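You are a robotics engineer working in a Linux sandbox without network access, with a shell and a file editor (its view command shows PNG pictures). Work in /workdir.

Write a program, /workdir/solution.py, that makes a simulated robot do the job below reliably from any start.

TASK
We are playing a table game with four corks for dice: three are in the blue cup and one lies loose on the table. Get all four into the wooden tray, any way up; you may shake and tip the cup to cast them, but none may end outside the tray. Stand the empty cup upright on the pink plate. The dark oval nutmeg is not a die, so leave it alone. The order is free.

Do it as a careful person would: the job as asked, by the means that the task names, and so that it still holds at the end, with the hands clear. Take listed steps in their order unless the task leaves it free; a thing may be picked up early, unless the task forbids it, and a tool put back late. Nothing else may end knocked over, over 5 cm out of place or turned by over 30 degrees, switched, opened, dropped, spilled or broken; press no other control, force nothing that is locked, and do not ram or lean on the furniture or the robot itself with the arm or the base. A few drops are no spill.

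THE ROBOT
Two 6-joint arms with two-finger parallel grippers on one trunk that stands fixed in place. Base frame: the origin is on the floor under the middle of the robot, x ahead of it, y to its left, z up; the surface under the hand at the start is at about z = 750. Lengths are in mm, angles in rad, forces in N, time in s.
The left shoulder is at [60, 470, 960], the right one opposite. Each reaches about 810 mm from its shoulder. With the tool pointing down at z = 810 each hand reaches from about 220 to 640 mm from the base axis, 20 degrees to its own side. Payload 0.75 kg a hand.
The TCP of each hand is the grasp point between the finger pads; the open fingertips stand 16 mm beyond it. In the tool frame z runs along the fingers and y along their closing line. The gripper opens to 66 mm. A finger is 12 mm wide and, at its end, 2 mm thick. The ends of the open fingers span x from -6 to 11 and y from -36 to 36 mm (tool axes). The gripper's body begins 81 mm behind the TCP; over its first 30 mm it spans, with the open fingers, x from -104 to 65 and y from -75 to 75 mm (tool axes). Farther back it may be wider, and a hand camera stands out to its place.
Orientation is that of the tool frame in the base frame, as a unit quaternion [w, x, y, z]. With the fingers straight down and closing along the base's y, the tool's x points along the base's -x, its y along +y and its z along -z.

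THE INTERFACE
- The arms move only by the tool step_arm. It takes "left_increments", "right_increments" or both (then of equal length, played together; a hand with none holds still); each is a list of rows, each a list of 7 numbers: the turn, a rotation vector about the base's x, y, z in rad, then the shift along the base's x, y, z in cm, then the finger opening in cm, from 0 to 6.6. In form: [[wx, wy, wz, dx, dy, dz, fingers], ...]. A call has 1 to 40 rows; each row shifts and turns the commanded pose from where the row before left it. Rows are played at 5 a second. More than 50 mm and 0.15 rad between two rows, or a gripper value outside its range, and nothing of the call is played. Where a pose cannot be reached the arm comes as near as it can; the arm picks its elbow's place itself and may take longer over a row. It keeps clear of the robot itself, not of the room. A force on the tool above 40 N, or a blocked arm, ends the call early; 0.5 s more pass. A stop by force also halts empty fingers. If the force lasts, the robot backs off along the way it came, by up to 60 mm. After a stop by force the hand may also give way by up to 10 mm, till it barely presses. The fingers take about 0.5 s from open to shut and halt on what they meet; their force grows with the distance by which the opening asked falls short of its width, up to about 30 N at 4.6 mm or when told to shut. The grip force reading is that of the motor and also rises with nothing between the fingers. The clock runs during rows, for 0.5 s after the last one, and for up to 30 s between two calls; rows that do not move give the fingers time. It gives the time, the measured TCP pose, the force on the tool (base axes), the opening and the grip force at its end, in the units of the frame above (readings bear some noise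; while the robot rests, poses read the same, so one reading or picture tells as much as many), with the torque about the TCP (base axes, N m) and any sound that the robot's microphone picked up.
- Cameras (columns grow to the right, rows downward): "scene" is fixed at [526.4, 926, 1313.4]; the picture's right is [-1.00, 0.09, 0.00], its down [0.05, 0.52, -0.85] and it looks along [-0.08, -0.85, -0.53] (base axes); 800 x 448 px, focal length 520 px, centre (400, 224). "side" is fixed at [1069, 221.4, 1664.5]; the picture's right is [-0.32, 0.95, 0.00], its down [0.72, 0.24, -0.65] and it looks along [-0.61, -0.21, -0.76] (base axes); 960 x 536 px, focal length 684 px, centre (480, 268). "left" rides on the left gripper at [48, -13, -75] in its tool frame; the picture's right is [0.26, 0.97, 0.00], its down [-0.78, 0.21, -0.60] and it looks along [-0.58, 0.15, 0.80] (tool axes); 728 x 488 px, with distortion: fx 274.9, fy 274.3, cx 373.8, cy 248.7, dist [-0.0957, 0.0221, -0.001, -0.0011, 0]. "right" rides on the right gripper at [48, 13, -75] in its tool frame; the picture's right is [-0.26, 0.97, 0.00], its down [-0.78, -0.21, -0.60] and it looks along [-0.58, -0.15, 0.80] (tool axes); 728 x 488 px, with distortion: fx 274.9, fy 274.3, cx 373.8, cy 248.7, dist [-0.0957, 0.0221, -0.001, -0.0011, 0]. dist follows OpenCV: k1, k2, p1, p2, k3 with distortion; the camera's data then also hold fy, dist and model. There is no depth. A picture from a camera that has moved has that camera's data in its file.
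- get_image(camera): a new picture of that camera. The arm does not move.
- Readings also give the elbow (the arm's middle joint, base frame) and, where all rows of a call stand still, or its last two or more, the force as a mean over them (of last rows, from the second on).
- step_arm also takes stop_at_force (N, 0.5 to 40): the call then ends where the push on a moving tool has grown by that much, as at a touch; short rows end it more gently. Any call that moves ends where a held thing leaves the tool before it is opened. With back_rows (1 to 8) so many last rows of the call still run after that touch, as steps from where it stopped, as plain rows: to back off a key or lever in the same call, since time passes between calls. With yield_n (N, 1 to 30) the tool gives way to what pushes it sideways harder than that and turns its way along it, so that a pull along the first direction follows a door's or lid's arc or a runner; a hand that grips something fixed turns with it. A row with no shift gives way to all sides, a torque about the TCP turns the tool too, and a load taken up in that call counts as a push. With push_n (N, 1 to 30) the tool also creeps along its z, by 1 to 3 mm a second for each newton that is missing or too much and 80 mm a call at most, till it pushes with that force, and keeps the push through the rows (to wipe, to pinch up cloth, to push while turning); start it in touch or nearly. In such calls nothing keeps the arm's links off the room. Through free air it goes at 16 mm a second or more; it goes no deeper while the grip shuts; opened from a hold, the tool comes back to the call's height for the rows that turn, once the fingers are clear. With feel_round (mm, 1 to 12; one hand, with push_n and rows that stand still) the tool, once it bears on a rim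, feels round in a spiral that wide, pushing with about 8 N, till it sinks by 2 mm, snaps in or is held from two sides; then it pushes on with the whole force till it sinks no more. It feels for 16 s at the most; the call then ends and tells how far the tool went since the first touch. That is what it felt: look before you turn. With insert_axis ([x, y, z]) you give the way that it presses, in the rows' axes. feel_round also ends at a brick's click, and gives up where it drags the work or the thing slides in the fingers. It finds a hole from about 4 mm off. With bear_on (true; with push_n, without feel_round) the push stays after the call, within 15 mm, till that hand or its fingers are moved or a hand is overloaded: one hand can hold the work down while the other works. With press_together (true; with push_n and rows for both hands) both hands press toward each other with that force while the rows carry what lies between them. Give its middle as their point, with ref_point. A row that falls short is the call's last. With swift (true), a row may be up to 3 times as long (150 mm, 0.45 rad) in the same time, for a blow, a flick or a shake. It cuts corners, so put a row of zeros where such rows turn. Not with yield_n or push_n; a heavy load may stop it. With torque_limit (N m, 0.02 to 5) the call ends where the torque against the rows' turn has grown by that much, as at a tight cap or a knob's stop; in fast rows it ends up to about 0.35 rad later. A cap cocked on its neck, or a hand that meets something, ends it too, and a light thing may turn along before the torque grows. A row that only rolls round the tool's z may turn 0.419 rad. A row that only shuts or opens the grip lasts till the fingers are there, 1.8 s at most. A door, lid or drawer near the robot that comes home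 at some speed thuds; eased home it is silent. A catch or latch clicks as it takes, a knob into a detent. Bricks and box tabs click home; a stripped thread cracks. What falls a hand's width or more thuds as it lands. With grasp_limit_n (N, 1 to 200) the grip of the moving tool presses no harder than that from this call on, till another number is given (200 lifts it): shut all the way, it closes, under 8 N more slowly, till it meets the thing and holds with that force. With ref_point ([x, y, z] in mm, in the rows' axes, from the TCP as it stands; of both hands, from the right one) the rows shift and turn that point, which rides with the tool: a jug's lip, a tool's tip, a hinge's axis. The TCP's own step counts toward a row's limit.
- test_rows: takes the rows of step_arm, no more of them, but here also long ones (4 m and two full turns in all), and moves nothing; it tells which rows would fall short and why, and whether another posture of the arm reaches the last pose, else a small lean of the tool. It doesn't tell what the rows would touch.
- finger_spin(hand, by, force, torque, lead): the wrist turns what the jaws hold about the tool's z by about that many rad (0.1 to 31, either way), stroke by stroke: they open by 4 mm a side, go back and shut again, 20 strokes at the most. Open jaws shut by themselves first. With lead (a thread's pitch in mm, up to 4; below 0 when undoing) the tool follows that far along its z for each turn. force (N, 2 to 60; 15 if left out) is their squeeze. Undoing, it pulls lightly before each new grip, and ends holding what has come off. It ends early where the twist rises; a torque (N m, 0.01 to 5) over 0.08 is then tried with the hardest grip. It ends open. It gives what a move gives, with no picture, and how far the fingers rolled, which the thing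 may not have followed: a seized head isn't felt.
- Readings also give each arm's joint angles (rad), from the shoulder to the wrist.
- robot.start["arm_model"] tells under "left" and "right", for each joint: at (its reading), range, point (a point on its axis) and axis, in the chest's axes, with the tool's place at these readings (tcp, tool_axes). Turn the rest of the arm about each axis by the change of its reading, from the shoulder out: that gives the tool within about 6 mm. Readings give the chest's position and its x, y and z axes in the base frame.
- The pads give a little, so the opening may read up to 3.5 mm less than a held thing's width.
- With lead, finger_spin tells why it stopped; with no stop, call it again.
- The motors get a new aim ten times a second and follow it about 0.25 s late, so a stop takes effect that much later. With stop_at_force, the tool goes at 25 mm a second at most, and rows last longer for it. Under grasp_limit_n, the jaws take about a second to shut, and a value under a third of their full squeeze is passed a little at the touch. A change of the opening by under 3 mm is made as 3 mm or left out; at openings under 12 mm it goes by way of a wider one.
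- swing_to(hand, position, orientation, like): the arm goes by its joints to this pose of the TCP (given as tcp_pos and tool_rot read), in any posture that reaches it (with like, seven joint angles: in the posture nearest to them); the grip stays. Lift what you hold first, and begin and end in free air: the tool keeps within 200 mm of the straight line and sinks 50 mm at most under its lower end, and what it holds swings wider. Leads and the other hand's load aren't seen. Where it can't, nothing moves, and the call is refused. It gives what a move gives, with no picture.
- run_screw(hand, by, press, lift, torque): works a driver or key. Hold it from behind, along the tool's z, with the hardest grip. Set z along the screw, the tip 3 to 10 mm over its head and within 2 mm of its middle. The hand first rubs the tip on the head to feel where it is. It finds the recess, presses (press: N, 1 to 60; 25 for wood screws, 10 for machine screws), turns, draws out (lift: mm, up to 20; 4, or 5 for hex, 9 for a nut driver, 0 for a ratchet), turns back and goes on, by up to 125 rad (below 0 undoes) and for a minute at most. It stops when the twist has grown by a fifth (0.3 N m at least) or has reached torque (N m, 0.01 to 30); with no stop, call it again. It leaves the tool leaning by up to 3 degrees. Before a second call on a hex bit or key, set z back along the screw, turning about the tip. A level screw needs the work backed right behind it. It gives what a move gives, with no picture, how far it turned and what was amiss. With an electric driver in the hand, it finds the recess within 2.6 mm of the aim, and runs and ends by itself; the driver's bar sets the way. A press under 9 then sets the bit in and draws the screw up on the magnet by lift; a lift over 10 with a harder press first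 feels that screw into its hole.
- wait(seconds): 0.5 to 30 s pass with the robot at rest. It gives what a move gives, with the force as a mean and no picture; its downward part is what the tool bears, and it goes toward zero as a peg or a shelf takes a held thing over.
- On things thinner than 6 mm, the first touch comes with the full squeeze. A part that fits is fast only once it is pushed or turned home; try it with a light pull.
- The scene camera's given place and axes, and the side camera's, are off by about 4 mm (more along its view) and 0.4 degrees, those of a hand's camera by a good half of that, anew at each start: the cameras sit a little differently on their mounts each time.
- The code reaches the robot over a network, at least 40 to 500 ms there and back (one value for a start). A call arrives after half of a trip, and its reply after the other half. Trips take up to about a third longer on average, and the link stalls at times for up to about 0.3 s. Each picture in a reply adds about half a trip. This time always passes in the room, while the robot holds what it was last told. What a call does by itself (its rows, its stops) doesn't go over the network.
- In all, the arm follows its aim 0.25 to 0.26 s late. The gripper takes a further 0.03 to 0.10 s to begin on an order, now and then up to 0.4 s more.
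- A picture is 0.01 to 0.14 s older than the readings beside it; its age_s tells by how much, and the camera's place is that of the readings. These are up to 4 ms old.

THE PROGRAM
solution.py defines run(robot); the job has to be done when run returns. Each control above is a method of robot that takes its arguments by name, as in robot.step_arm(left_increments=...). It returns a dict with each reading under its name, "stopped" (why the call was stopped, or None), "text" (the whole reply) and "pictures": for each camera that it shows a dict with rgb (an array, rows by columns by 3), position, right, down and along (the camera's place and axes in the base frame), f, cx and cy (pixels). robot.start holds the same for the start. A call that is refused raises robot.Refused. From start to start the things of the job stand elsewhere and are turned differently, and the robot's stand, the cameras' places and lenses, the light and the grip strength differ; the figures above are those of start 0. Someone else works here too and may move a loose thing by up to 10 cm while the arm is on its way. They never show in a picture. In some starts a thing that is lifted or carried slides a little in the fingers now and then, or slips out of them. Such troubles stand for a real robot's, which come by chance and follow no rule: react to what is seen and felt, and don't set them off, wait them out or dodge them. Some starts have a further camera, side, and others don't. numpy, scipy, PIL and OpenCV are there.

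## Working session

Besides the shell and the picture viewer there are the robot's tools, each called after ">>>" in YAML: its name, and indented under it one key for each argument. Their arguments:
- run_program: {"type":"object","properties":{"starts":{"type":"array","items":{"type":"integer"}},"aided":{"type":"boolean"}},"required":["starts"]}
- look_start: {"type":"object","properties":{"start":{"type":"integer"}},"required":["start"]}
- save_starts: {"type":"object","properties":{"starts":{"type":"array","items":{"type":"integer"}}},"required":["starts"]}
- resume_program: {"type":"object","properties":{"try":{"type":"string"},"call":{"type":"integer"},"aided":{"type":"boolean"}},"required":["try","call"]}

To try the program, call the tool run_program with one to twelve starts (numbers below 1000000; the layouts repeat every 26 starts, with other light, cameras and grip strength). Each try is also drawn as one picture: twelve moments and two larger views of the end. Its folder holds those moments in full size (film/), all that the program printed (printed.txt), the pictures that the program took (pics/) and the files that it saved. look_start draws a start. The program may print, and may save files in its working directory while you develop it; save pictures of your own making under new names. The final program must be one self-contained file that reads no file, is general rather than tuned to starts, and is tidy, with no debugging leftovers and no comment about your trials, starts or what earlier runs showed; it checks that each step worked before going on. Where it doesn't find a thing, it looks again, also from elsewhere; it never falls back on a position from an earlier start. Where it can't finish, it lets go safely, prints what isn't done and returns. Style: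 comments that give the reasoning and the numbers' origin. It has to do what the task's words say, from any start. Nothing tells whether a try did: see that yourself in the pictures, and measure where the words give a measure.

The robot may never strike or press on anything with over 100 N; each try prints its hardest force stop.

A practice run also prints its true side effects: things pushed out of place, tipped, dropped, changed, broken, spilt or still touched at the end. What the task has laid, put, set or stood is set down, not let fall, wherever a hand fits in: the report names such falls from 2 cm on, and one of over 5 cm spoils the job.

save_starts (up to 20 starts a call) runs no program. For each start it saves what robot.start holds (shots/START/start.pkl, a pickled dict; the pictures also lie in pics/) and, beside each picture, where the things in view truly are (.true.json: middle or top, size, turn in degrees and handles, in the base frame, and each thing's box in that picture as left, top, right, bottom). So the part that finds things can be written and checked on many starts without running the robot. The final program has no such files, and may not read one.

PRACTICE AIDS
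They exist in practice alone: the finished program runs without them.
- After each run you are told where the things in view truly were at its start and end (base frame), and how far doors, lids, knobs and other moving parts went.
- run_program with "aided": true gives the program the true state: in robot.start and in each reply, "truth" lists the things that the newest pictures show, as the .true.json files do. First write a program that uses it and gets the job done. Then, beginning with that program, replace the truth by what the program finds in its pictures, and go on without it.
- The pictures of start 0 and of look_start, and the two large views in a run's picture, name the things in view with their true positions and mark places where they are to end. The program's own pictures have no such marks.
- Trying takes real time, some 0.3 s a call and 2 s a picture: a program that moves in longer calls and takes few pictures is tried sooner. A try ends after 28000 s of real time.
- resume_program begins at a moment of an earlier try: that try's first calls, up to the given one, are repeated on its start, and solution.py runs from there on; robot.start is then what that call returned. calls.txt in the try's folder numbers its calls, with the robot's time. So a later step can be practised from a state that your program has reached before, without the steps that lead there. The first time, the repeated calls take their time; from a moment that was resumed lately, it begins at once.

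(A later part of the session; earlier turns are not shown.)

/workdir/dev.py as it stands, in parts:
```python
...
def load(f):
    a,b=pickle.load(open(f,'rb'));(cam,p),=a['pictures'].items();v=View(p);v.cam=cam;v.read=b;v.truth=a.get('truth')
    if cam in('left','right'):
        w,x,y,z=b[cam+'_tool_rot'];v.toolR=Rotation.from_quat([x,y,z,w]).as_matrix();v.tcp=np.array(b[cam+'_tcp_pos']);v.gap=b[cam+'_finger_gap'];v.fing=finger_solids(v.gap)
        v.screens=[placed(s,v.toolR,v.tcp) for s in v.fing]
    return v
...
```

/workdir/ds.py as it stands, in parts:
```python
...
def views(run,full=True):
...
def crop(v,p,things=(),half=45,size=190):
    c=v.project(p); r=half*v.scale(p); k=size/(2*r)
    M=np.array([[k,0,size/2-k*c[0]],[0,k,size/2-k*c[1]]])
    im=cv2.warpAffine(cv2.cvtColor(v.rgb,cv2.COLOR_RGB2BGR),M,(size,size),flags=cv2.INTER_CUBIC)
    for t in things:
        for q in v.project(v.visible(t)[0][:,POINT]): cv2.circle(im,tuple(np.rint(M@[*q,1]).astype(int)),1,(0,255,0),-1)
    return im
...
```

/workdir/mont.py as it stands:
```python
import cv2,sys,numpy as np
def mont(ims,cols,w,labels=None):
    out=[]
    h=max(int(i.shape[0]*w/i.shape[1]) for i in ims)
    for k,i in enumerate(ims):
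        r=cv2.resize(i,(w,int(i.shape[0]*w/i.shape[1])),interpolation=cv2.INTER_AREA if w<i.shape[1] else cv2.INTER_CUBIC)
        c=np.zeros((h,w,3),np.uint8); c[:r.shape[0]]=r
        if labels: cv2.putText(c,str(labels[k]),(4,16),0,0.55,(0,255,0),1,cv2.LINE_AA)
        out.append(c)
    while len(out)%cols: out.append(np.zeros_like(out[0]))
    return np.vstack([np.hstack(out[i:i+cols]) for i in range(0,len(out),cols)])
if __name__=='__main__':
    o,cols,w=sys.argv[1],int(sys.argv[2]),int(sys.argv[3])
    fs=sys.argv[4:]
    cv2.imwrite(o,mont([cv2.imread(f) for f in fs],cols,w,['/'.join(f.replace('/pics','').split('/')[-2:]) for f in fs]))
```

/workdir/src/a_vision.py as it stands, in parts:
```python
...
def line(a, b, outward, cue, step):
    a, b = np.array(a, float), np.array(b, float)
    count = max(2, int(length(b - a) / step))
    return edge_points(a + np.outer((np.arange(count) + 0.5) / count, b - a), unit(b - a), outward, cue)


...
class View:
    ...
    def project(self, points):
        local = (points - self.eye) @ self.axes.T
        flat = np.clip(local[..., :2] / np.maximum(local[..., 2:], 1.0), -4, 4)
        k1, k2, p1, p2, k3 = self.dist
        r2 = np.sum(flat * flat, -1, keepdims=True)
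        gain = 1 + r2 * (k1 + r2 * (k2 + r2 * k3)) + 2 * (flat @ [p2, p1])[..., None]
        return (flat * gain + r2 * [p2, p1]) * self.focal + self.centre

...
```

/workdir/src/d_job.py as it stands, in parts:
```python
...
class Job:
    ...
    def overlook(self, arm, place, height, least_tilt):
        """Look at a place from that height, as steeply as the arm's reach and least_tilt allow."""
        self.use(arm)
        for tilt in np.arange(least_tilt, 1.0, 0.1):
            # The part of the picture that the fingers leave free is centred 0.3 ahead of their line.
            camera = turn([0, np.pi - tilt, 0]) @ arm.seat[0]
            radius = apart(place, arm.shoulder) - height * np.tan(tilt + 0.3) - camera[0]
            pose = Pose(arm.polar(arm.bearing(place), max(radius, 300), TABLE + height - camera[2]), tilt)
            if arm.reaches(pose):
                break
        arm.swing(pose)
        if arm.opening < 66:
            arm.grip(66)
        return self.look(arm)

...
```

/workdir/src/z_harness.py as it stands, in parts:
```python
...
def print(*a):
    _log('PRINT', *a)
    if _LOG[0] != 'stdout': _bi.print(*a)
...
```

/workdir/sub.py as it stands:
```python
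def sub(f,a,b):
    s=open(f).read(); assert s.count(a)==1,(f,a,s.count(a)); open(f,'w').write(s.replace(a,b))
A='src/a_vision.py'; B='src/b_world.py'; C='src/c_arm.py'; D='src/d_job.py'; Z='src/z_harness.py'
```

```bash
cd /workdir && grep -n -v -e 'look' -e settled -e 'corks .*s$' runs/014_start27/log.txt | cut -c1-200 | grep -v '^[0-9]*:  [0-9]* swing' | head -150
```

```text
1:      TRUE cork 345 -37 764 0 -175; cork 438 0 768 0 45; cork 438 0 796 0 45; cork 438 0 824 0 45; nutm 427 -352 758 18 45; side 494 -161 758 0 -47; teac 429 9 783 0 135; wood 709 175 781 0 -128;
2:> survey
10:    corks 2.4s [344.5 -38.5 764. ] 0 0 s0.83;
11:    empty False
12:> pick_cork
14:  8 step_ l t16.1 [297 -20 869] q [ 70  31  86 -24  45  56] F [ 2 -5  7] gap 43.9  
16:    corks 0.3s [344.5 -39.5 764. ] 0 0 s0.95;
17:  10 step_ l t18.4 [322 -34 805] q [ 68  41  81 -25  39  57] F [-7 17  4] gap 43.9  
18:      TRUE cork 308 -124 764 0 -156;
21:< STUCK pick_cork the cork is not where it was seen
22:PRINT Trying again: the cork is not where it was seen
23:> draw_back
24:  12 step_ l t21.4 [299 -21 979] q [ 70  25  75 -19  61  48] F [ 0  4 -9] gap 43.9  
25:> survey
28:  15 step_ l t24.7 [ 519  258 1011] q [25 14 83  0 60 -1] F [10 -5 -1] gap 66.0  
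34:    empty False
35:> pick_cup
37:  20 step_ l t36.3 [337 100 890] q [ 59  18 137  18 -46 -10] F [ 2 -4  8] gap 43.9  
39:  22 step_ l t38.1 [364  73 850] q [ 57  29 128  15 -48  -8] F [-6  8  7] gap 43.9  
41:  24 step_ l t40.7 [394  44 813] q [ 56  39 117  13 -47  -7] F [-8  9  7] gap 43.9  
42:  25 step_ l t41.7 [394  44 813] q [ 56  39 117  13 -47  -7] F [-7  9  7] gap 43.9  
45:  27 step_ l t43.2 [394  44 813] q [ 55  39 117  13 -47  -7] F [-7  7  8] gap 14.0  
46:  28 step_ l t44.4 [395  44 813] q [ 55  39 117  13 -47  -7] F [-6  7  6] gap 5.7  
47:      TRUE cork 439 0 768 0 44; cork 439 0 796 0 44; cork 439 0 824 0 44; teac 430 10 783 0 134;
48:> lift_cup
49:  29 step_ l t46.0 [394  45 835] q [ 55  35 118  14 -44  -8] F [  7  -9 -14] gap 5.7  
50:      TRUE cork 437 1 790 0 44; cork 437 1 818 0 44; cork 438 1 846 0 44; teac 428 11 805 0 134;
51:    sag 0.3s upright 1.20 best s0.65 rest 0.00 tw 0.00
53:  31 step_ l t48.6 [393  44 879] q [ 54  27 120  10 -37  -7] F [ 0  0 -1] gap 0.0 stopped in row 5 (left hand): the held thing left the tool; the commanded pose is now the measured one ['stopped in
54:      TRUE cork 405 28 771 28 47; cork 428 16 771 65 52; cork 619 -67 760 86 13; teac 409 27 783 0 134;
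55:< STUCK lift_cup stopped in row 5 (left hand): the held thing left the tool; the commanded pose is now the measured one
56:PRINT Trying again: stopped in row 5 (left hand): the held thing left the tool; the commanded pose is now the measured one
57:> draw_back
58:  32 step_ l t49.8 [393  44 879] q [ 54  27 120  10 -37  -7] F [-1 -1 -1] gap 40.0  
60:  34 step_ l t52.5 [356  85 955] q [ 56   8 131  16 -30 -12] F [  9 -11  -8] gap 40.0  
61:> survey
64:  37 step_ l t56.6 [ 516  261 1024] q [25 13 83  0 61 -2] F [-13   6  -5] gap 66.0  
69:    corks 2.4s [ 306.  -123.5  764. ] 0 0 s0.94; [617.5 -65.5 759.9] 85 -73 s0.83;
70:    empty False
71:> pick_cork
73:  42 step_ l t65.9 [287 -83 872] q [68 37 75  0 41 -2] F [ 3 -6  6] gap 43.9  
75:    corks 0.3s [ 305.  -123.5  764. ] 0 0 s0.96;
76:  44 step_ l t68.3 [ 297 -111  806] q [68 49 66  0 38 -1] F [-8 21  4] gap 43.9  
78:    corks 0.3s [ 305.  -123.5  764. ] 0 0 s0.90;
79:  46 step_ l t70.6 [ 304 -128  771] q [68 56 59  0 37 -1] F [-11  24   5] gap 43.9  
80:  47 step_ l t71.6 [ 304 -127  772] q [68 56 59  1 38 -2] F [-2  1 -3] gap 43.9  
81:  48 step_ l t72.6 [ 305 -128  774] q [68 56 59  0 37 -2] F [ 12 -28  -7] gap 43.9  
84:    corks 0.3s [ 305.  -124.5  764. ] 0 0 s0.83;
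85:  50 step_ l t74.3 [ 306 -128  774] q [68 56 59  0 37 -2] F [ 11 -28  -2] gap 18.5  
86:> lay_cork
87:  51 step_ l t76.4 [ 303 -128  880] q [68 47 55  0 50 -2] F [-2  7 -8] gap 18.5  
88:      TRUE cork 306 -123 870 0 -156;
89:      TRUE cork 306 -124 871 0 -156;
91:      TRUE cork 306 -124 872 0 -156;
93:  54 step_ l t81.5 [556 112 880] q [36 39 69  0 45 -2] F [-19  14  -1] gap 18.5  
94:      TRUE cork 557 115 870 1 -124;
95:      TRUE cork 557 115 871 1 -124;
98:  57 step_ l t84.6 [559 113 781] q [36 49 72  0 32 -1] F [ 1 -1  4] gap 18.2  
99:      TRUE cork 559 116 773 1 -122;
100:  58 step_ l t85.8 [559 113 780] q [36 49 72  0 32 -1] F [-7  3  5] gap 40.0  
101:      TRUE cork 559 116 773 0 -122;
102:  59 step_ l t88.5 [530 133 944] q [36 29 75  0 49 -1] F [ -2   2 -10] gap 40.0  
103:> survey
106:  62 step_ l t91.1 [ 521  258 1011] q [25 15 83  0 60 -1] F [17 -8  2] gap 66.0  
108:    corks 2.2s [555.5 119.  773. ] 0 0 s0.94;
111:    corks 2.8s [617.5 -64.  759.9] 85 -73 s0.84;
112:    empty False
113:> pick_cup
115:  67 step_ l t102.1 [320 122 892] q [ 58  14 143  14 -48  -8] F [ 4 -4  7] gap 43.9  
117:  69 step_ l t103.8 [348  92 851] q [ 56  27 134  11 -51  -6] F [-7  9  9] gap 43.9  
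119:  71 step_ l t106.4 [374  61 813] q [ 56  37 123  10 -51  -5] F [-8  9  9] gap 43.9  
120:  72 step_ l t107.4 [374  61 812] q [ 56  37 123  10 -51  -5] F [-6  4 -2] gap 43.9  
121:  73 step_ l t108.6 [375  61 814] q [ 55  37 123  10 -51  -5] F [-3  2 -8] gap 43.9  
124:  75 step_ l t109.9 [375  62 816] q [ 55  36 124   9 -51  -4] F [  6 -10 -13] gap 43.9  
126:  76 step_ l t111.1 [375  63 816] q [ 55  36 124   9 -51  -4] F [  6 -10 -10] gap 14.0  
127:  77 step_ l t112.3 [375  63 816] q [ 55  36 124   9 -51  -5] F [ 2 -5 -6] gap 5.7  
128:      TRUE cork 406 31 771 29 46; cork 428 17 771 65 47; teac 409 28 783 0 132;
129:> lift_cup
130:  78 step_ l t114.0 [374  64 837] q [ 55  32 125   9 -47  -5] F [  6  -9 -15] gap 5.7  
131:      TRUE cork 404 32 791 28 45; cork 426 19 792 66 48; teac 407 29 804 1 132;
132:    sag 0.2s upright 1.20 best s0.69 rest 0.04 tw 0.00
134:  80 step_ l t117.0 [373  64 927] q [ 52  16 126  -1 -31  -1] F [ -3   1 -13] gap 5.7  
135:      TRUE cork 402 31 882 28 41; cork 423 16 882 66 43; teac 405 28 894 1 127;
136:    sag 0.2s upright 1.20 best s0.69 rest 0.04 tw 0.00
138:> cast
139:      TRUE cork 402 31 882 29 41; cork 423 15 882 66 43; teac 405 28 895 1 127;
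141:      TRUE cork 423 15 883 66 43;
142:    sag 0.2s upright 1.20 best s0.71 rest 0.04 tw 0.00
144:  84 step_ l t122.7 [635 127 924] q [ 31  38  85  -3 -12   2] F [-18  11   2] gap 5.7  
145:      TRUE cork 673 105 878 28 62; cork 698 98 878 67 65; teac 677 103 891 2 149;
146:      TRUE cork 698 99 878 67 65;
148:      TRUE cork 674 105 879 28 62; cork 699 99 879 67 65; teac 678 104 891 2 149;
149:    sag 0.3s upright 1.20 best s0.60 rest 0.04 tw 0.00
151:  87 step_ l t124.6 [636 126 926] q [ 31  38  85  -3 -12   1] F [-14   7   0] gap 5.7  
152:      TRUE cork 674 105 881 28 62; cork 699 98 881 66 64; teac 678 103 893 1 148;
153:  88 step_ l t131.7 [633 122 926] q [ 31  38  85   1 -14 158] F [ -2   0 -12] gap 5.7  
154:      TRUE cork 629 287 769 86 161; cork 659 165 769 86 86; teac 679 92 907 132 157;
155:> lift_cup
156:  89 step_ l t137.7 [634 126 925] q [ 31  38  85  -3 -13   1] F [ -2   2 -11] gap 5.7  
157:      TRUE teac 678 104 892 2 150;
158:    sag 0.2s upright 1.20 best s0.64 rest 0.04 tw 0.05
160:> stand_cup
162:      TRUE teac 678 104 893 2 150;
163:    sag 0.2s upright 1.20 best s0.63 rest 0.04 tw 0.05
165:  93 step_ l t143.0 [378   6 926] q [ 55  23 114  -2 -27   0] F [ 10 -14  -7] gap 5.7  
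166:      TRUE teac 410 -31 893 2 125;
168:      TRUE teac 409 -31 893 2 125;
169:    sag 0.2s upright 1.20 best s0.68 rest 0.04 tw 0.05
171:  96 step_ l t146.2 [434 -75 854] q [ 56  45  88  -1 -22  -1] F [-11  16   4] gap 5.7  
172:      TRUE teac 465 -112 821 2 125;
173:      TRUE teac 465 -112 820 2 125;
175:    sag 0.2s upright 1.20 best s0.66 rest 0.04 tw 0.05
177:> set_down
178:  99 step_ l t148.8 [ 456 -109  835] q [ 56  54  74  -1 -17  -1] F [-13  19   5] gap 5.7  
179:      TRUE teac 487 -145 801 2 126;
180:  100 step_ l t150.2 [ 457 -113  822] q [ 56  56  72  -2 -19   1] F [-12  16  10] gap 5.7  
181:      TRUE teac 487 -150 790 1 125;
182:  101 step_ l t151.4 [ 457 -113  820] q [ 56  57  72  -2 -19   1] F [-5  8  6] gap 13.5  
183:      TRUE teac 489 -151 790 0 125;
184:  102 step_ l t152.6 [ 457 -112  818] q [ 56  57  72  -2 -19   0] F [-5 11  6] gap 39.5  
185:  103 step_ l t155.3 [399 -26 953] q [ 56  25 104   0 -19  -2] F [  9 -14  -8] gap 39.5  
186:> survey
189:  106 step_ l t159.2 [ 519  259 1007] q [25 15 83  0 61 -2] F [ -4   0 -10] gap 65.5  
191:    corks 2.4s [554.5 118.  773. ] 0 0 s0.95; [655.  165.5 768.9] 85 167 s0.86;
194:    corks 1.8s [553.5 118.  773. ] 0 0 s0.95; [655.5 168.  768.9] 85 -180 s0.84; [615.  -64.5 759.9] 85 -80 s0.68;
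199:    empty True
203:    corks 2.4s [655.5 168.  768.9] 85 -180 s0.88; [626.  287.  768.9] 85 40 s0.85;
206:    corks 1.7s [657.5 167.  768.9] 85 0 s0.83;
209:    corks 2.6s [617.5 -65.5 759.9] 85 -80 s0.85;
215:    corks 2.5s [554.5 119.  773. ] 0 0 s0.92; [655.5 168.  768.9] 85 -180 s0.90; [615.5 -65.  759.9] 85 -80 s0.81;
221:    corks 1.8s [656.5 167.  768.9] 85 -180 s0.85;
225:    corks 2.7s [555.5 117.5 773. ] 0 0 s0.92; [658.5 169.5 768.9] 85 73 s0.87;
228:    corks 1.9s [611.5 -65.5 759.9] 85 -93 s0.66;
231:    corks 2.4s [655.5 168.  768.9] 85 -180 s0.86; [615.  -65.5 759.9] 85 -80 s0.63;
238:> pick_cork
240:  140 step_ r t227.6 [550 -82 865] q [ 44  43  67 -26  44  52] F [12 11  0] gap 43.9  
242:    corks 0.2s [615.  -65.  759.9] 85 -80 s0.66;
243:  142 step_ r t229.7 [591 -76 802] q [ 42  57  53 -25  43  50] F [-22 -19   4] gap 43.9  
245:    corks 0.3s [614.  -65.  759.9] 85 -87 s0.62;
246:  144 step_ r t232.3 [611 -74 768] q [ 40  66  43 -23  45  47] F [-25 -20   6] gap 43.9  
247:      TRUE cork 563 119 773 0 -122; cork 620 -67 760 86 13; cork 632 289 769 86 163; cork 663 168 769 86 87; wood 713 178 781 0 -127;
248:  145 step_ r t233.3 [611 -74 768] q [ 40  66  42 -23  45  46] F [-18 -14   5] gap 43.7  
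249:  146 step_ r t234.4 [612 -73 770] q [ 40  66  42 -23  46  46] F [-26 -24   4] gap 43.7  
250:      TRUE cork 564 119 773 0 -122; cork 632 290 769 86 163; cork 664 169 769 86 87; wood 714 178 781 0 -127;
253:    corks 0.3s [615.5 -64.  759.9] 85 -80 s0.71;
254:  148 step_ r t236.4 [613 -71 770] q [ 40  66  42 -23  45  46] F [-2 -3  0] gap 27.0  
255:      TRUE cork 621 -65 760 88 12; wood 714 179 781 0 -127;
256:> lay_cork
257:  149 step_ r t238.4 [613 -71 871] q [ 41  58  37 -20  57  41] F [ 8  6 -8] gap 27.0  
258:      TRUE cork 621 -67 861 87 11;
```

```bash
cd /workdir && grep -n -v -e settled -e sag runs/014_start19/log.txt | cut -c1-170 | head -36; for s in runs/014_*; do echo $s $(grep '^>' $s/log.txt | tr -d '>\n' | sed 's/survey/S/g; s/lift_cup//g; s/set_down//g; s/draw_back//g'); done
```

```text
1:      TRUE cork 339 -16 764 0 -21; cork 403 35 768 0 45; cork 403 35 796 0 45; cork 403 35 824 0 45; nutm 391 -317 758 18 45; side 442 -166 758 0 37; teac 394 45 783 0 
2:> survey
3:    look0 scene 3.3s Tray[656.7 202.3 750.1]45 s0.88/1.00 Plate[ 439.2 -165.2  750. ]0 s0.95/0.85 Cup[401.2  34.4 750.1]358 s0.62/1.00 
4:  2 swing r t5.4 [ 335 -469 1074] q [  0 -15 103   0  93   0] F [14  1  5] gap 65.9  
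5:  3 swing l t6.9 [ 470  285 1016] q [24  5 95  0 60  0] F [15 -7  5] gap 65.9  
6:  4 step_ l t7.9 [ 470  285 1016] q [24  5 95  0 60  0] F [14 -7  3] gap 65.9  
7:    look1 left 0.5s Tray[658.  202.8 749.9]45 s0.93/0.65 Plate[ 440.2 -163.2  750.2]0 s0.96/0.54 Cup[402.4  34.9 750. ]358 s0.41/0.59 
8:    corks 2.1s
9:  6 swing l t12.2 [320 147 979] q [ 51   3 103  -1  59   1] F [ 12 -12   2] gap 65.9  
10:    look2 left 0.2s Tray[657.6 201.6 750.2]45 s0.88/0.53 Plate[ 440.2 -166.7  750.1]0 s0.95/0.50 Cup[402.7  32.4 749.8]133 s0.75/1.00 H
11:    corks 2.9s
12:    empty False
13:> pick_cup
14:  8 swing l t18.2 [305 137 924] q [ 59   3 146  17 -37  -9] F [ 4 -2  6] gap 65.9  
15:  9 step_ l t19.7 [303 136 883] q [ 59  13 147  15 -48  -5] F [ 3 -4  7] gap 44.0  
16:    look3 left 0.2s Tray[657.5 201.9 750.1]45 s0.89/0.62 Plate[ 440.1 -166.1  750. ]0 s0.73/0.71 Cup[402.1  33.2 750. ]133 s0.88/1.00 
17:  11 step_ l t21.5 [331 107 842] q [ 57  26 138  12 -52  -4] F [-6  7  8] gap 44.0  
18:    look4 left 0.2s Tray[658.  201.9 750.1]45 s0.79/0.55 Plate[ 440.3 -166.2  750. ]0 s0.87/0.69 Cup[401.8  32.9 750. ]133 s0.73/1.00 
19:  13 step_ l t24.2 [361  77 805] q [ 56  36 127  10 -52  -3] F [-8  8  8] gap 44.0  
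21:    look5 left 0.2s Tray[658.2 201.8 750.1]45 s0.84/0.13 Plate[ 440.4 -166.2  750. ]0 s0.48/0.67 Cup[401.4  33.3 750.1]133 s0.91/0.37 
22:  15 step_ l t25.8 [360  78 803] q [ 56  36 127  10 -51  -3] F [-6  7  4] gap 14.1  
23:  16 step_ l t27.1 [361  78 802] q [ 56  36 127  10 -51  -3] F [-4  6  8] gap 5.5  
24:      TRUE cork 404 36 768 0 43; cork 404 36 796 0 43; cork 404 36 824 0 43; teac 395 46 783 0 134;
25:> lift_cup
26:  17 step_ l t28.7 [362  80 824] q [ 55  32 129  10 -48  -3] F [  5  -9 -15] gap 5.5  
27:      TRUE cork 404 38 790 1 43; cork 404 39 818 1 43; cork 405 39 846 1 43; teac 395 48 805 1 134;
29:    look6 left 0.1s Tray[658.6 201.9 750. ]45 s0.82/0.39 Plate[ 440.5 -166.1  750. ]0 s0.81/0.69 
30:  19 step_ l t32.0 [362  82 921] q [ 52  13 130  -1 -30   1] F [ -2   3 -12] gap 5.5  
31:      TRUE cork 400 36 887 0 38; cork 401 36 915 0 38; cork 401 36 943 0 38; teac 392 46 902 0 128;
32:      TRUE cork 401 36 887 0 38; teac 393 46 902 0 128;
34:    look7 left 0.2s Tray[658.2 201.5 750.1]45 s0.91/0.41 Plate[ 440.5 -167.3  749.9]0 s0.93/0.62 
35:> cast
36:      TRUE teac 393 46 903 0 128;
37:    look8 scene 0.1s Tray[657.7 201.6 750.2]45 s0.89/1.00 Plate[ 440.6 -166.6  749.8]0 s0.85/0.81 
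38:      TRUE cork 401 36 888 0 38; cork 401 36 916 0 38; cork 401 36 944 0 38;
40:    look9 left 0.1s Tray[657.7 201.7 750.1]45 s0.91/0.41 Plate[ 440.6 -167.1  749.8]0 s0.93/0.62 
runs/014_start19 S pick_cup cast stand_cup S pick_cork lay_cork S
runs/014_start20 S pick_cork lay_cork S pick_cup cast stand_cup S
runs/014_start22 S pick_cork lay_cork S pick_cup cast stand_cup S
runs/014_start23 S pick_cork S pick_cork lay_cork S pick_cup cast stand_cup S
runs/014_start24 S pick_cork lay_cork S pick_cup cast stand_cup S
runs/014_start25 S pick_cork lay_cork S pick_cup cast stand_cup S
runs/014_start26 S pick_cup cast stand_cup S pick_cork lay_cork S
runs/014_start27 S pick_cork S pick_cup S pick_cork lay_cork S pick_cup cast stand_cup S pick_cork lay_cork S pick_cork lay_cork S
runs/014_start28 S pick_cork lay_cork S pick_cup cast stand_cup S
runs/014_start29 S pick_cork lay_cork S pick_cup cast stand_cup S
runs/014_start30 S pick_cup cast stand_cup S pick_cork lay_cork S
runs/014_start31 S pick_cup cast stand_cup S pick_cork lay_cork S
```

```bash
cd /workdir && cat > t10.py <<'EOF'
from ds import *
ims=[]
for a in sys.argv[1:]:
    r,i=a.split(':')
    for w,v in views(glob.glob('runs/'+r)[0],False):
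        if v.idx==int(i):
            im=cv2.cvtColor(v.rgb,cv2.COLOR_RGB2BGR).copy()
            c,_=cv2.findContours(v.free.astype(np.uint8),cv2.RETR_LIST,cv2.CHAIN_APPROX_SIMPLE); cv2.drawContours(im,c,-1,(0,0,255),1)
            for t in v.truth:
                if t[0]=='cork': cv2.circle(im,tuple(v.project(t[1]).astype(int)),22,(0,255,0),1)
            ims.append(im)
cv2.imwrite('v/m.jpg',mont(ims,2,640))
EOF
grep -n 'look2\|look[0-9]* .*H$' runs/014_start{26,30,31}/log.txt | head -5 | cut -c1-80; python3 t10.py 014_start19:2 014_start26:2 014_start30:2 014_start31:2; grep -n 'TRUE.*cork 3[0-9][0-9] ' runs/014_start{19,26,30,31}/log.txt | cut -c1-150 | grep -v ' 8[0-9][0-9] [0-9] '
```

```text
runs/014_start26/log.txt:10:    look2 left 0.2s Tray[675.1 200.5 750.2]46 s0.89/
runs/014_start26/log.txt:77:    look20 left 0.2s Tray[670.2 198.2 749.9]46 s0.95
runs/014_start26/log.txt:80:    look21 left 0.2s Tray[671.8 198.9 750. ]46 s0.98
runs/014_start26/log.txt:84:    look22 right 0.4s Tray[670.8 197.8 750. ]46 s0.8
runs/014_start26/log.txt:91:    look23 left 0.2s Tray[670.8 198.1 750. ]46 s0.96
runs/014_start30/log.txt:36:      TRUE cork 397 -40 909 1 33;
runs/014_start30/log.txt:101:      TRUE cork 330 -79 764 0 157;
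```

View /workdir/v/m.jpg

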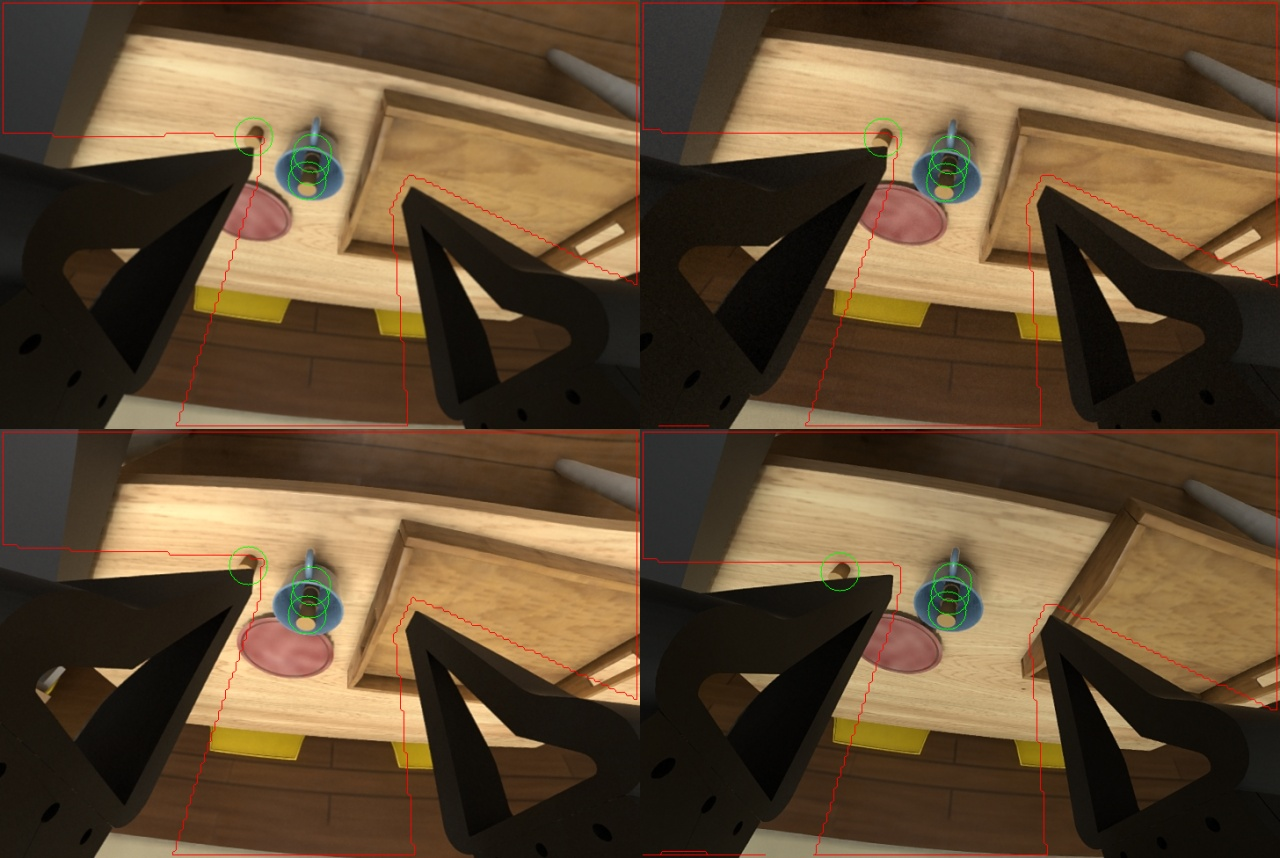

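```bash
cd /workdir && python3 - <<'EOF'
from sub import *
sub(D,"is centred 0.3 ahead of their line.","is centred 0.15 ahead of their line.")
sub(D,"np.tan(tilt + 0.3)","np.tan(tilt + 0.15)")
import pickle
st,calls,geo=pickle.load(open('runs/012_start15/rec.pkl','rb'))
last=None
for i,c in enumerate(calls):
    if isinstance(c[2],dict):
        for t in c[2].get('truth') or []:
            if t['name']=='teacup' and i>40 and t['centre']!=last: print(i,t); last=t['centre']
print([(i,g['call'],g['cam']) for i,g in enumerate(geo) if g['call']>40][:30])
EOF
grep 'look' runs/012_start15/log.txt | sed -n '18,30p' | sed 's/Tray.*Cup/Cup/' | cut -c1-100
```

```text
41 {'name': 'teacup', 'centre': [393.0, 46.0, 803.0], 'size': [113.0, 86.0, 66.0], 'yaw': 135.0, 'tilt': 0, 'foot_top_z': [769.0, 836.0], 'handles': [[356.0, 83.0, 813.0]]}
42 {'name': 'teacup', 'centre': [321.0, 25.0, 781.0], 'size': [113.0, 86.0, 66.0], 'yaw': 170.0, 'tilt': 61, 'foot_top_z': [708.0, 853.0], 'handles': [[271.0, 25.0, 764.0]]}
43 {'name': 'teacup', 'centre': [324.0, 25.0, 781.0], 'size': [113.0, 86.0, 66.0], 'yaw': 171.0, 'tilt': 60, 'foot_top_z': [711.0, 850.0], 'handles': [[272.0, 25.0, 769.0]]}
81 {'name': 'teacup', 'centre': [307.0, 33.0, 781.0], 'size': [113.0, 86.0, 66.0], 'yaw': 147.0, 'tilt': 83, 'foot_top_z': [716.0, 845.0], 'handles': [[260.0, 50.0, 762.0]]}
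82 {'name': 'teacup', 'centre': [304.0, 37.0, 781.0], 'size': [113.0, 86.0, 66.0], 'yaw': 137.0, 'tilt': 83, 'foot_top_z': [716.0, 845.0], 'handles': [[261.0, 63.0, 762.0]]}
83 {'name': 'teacup', 'centre': [303.0, 37.0, 781.0], 'size': [113.0, 86.0, 66.0], 'yaw': 136.0, 'tilt': 83, 'foot_top_z': [716.0, 845.0], 'handles': [[261.0, 63.0, 762.0]]}
95 {'name': 'teacup', 'centre': [312.0, 29.0, 788.0], 'size': [113.0, 86.0, 66.0], 'yaw': 135.0, 'tilt': 83, 'foot_top_z': [739.0, 837.0], 'handles': [[268.0, 58.0, 787.0]]}
97 {'name': 'teacup', 'centre': [311.0, 29.0, 788.0], 'size': [113.0, 86.0, 66.0], 'yaw': 136.0, 'tilt': 83, 'foot_top_z': [739.0, 837.0], 'handles': [[267.0, 58.0, 787.0]]}
102 {'name': 'teacup', 'centre': [316.0, 55.0, 790.0], 'size': [113.0, 86.0, 66.0], 'yaw': 121.0, 'tilt': 62, 'foot_top_z': [720.0, 859.0], 'handles': [[285.0, 91.0, 812.0]]}
103 {'name': 'teacup', 'centre': [317.0, 57.0, 789.0], 'size': [113.0, 86.0, 66.0], 'yaw': 117.0, 'tilt': 60, 'foot_top_z': [720.0, 859.0], 'handles': [[288.0, 95.0, 812.0]]}
[(16, 41, 'left'), (17, 46, 'scene'), (18, 49, 'left'), (19, 51, 'left'), (20, 54, 'right'), (21, 57, 'left'), (22, 59, 'left'), (23, 61, 'left'), (24, 63, 'left'), (25, 67, 'right'), (26, 69, 'right'), (27, 73, 'right'), (28, 76, 'scene'), (29, 77, 'right'), (30, 79, 'scene'), (31, 80, 'right'), (32, 84, 'scene'), (33, 87, 'left'), (34, 89, 'left'), (35, 92, 'left'), (36, 94, 'left'), (37, 98, 'left'), (38, 104, 'scene'), (39, 105, 'left'), (40, 107, 'scene'), (41, 108, 'left'), (42, 112, 'scene'), (43, 115, 'left'), (44, 117, 'left'), (45, 121, 'right')]
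    look17 scene 0.2s Tray[659.8 209.1 750.1]45 s0.85/1.00 Plate[ 428.1 -163.3  750. ]0 s0.81/1.00 
    look18 left 0.2s Tray[659.6 208.8 750.1]45 s0.93/0.69 Plate[ 428.2 -163.3  750. ]0 s0.87/0.42 
    look19 left 0.2s Tray[660.1 208.2 750. ]45 s0.79/0.51 Plate[ 428.5 -164.4  750. ]0 s0.80/0.54 
    look20 right 0.3s Tray[660.5 209.1 750. ]45 s0.88/0.72 Plate[ 429.4 -163.6  750.1]0 s0.97/0.46 
    look21 left 0.1s Tray[659.3 209.  750.1]45 s0.96/0.47 Plate[ 428.9 -163.6  750.1]0 s0.61/0.17 
    look22 left 0.1s Tray[659.2 209.  750.1]45 s0.99/0.43 Plate?[ 429.  -163.7  750.1]0 s0.00/0.00 
    look23 left 0.2s Tray[659.1 208.6 750.1]45 s0.91/0.46 Plate[ 428.8 -164.3  750.2]0 s0.91/0.52 
    look24 left 0.2s Tray[659.4 209.  750.1]45 s0.99/0.34 Plate[ 428.6 -164.9  750.2]0 s0.87/0.73 
    look25 right 0.2s Tray[659.8 209.9 750. ]45 s0.82/0.39 Plate[ 429.7 -164.   750.2]0 s0.97/0.44 
    look26 right 0.1s Tray[660. 210. 750.]45 s0.88/0.38 Plate[ 429.8 -163.9  750.2]0 s0.99/0.38 
    look27 right 0.1s Tray[660.  210.1 750. ]45 s0.91/0.39 Plate[ 429.8 -163.9  750.2]0 s0.81/0.25 
    look28 scene 0.2s Tray[660.3 210.  750. ]45 s0.73/1.00 Plate[ 429.2 -163.9  750.2]0 s0.86/1.00 
    look29 right 0.2s Tray[660.3 209.9 750. ]45 s0.86/0.11 Plate[ 429.4 -163.8  750.2]0 s1.00/0.23 
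```

```bash
cd /workdir && cat > t11.py <<'EOF'
from ds import *
ims=[];lab=[]
p=None
for w,v in views('runs/012_start15',False):
    for t in v.truth:
        if t[0]=='teacup': p=t[1]
    if v.idx in (17,19,20,23,24,25,32,34,35,44,45,49):
        ims.append(crop(v,p,half=85,size=200)); lab.append(v.idx)
cv2.imwrite('v/m.jpg',mont(ims,6,200,lab))
EOF
python3 t11.py
```

```text
(no output)
```

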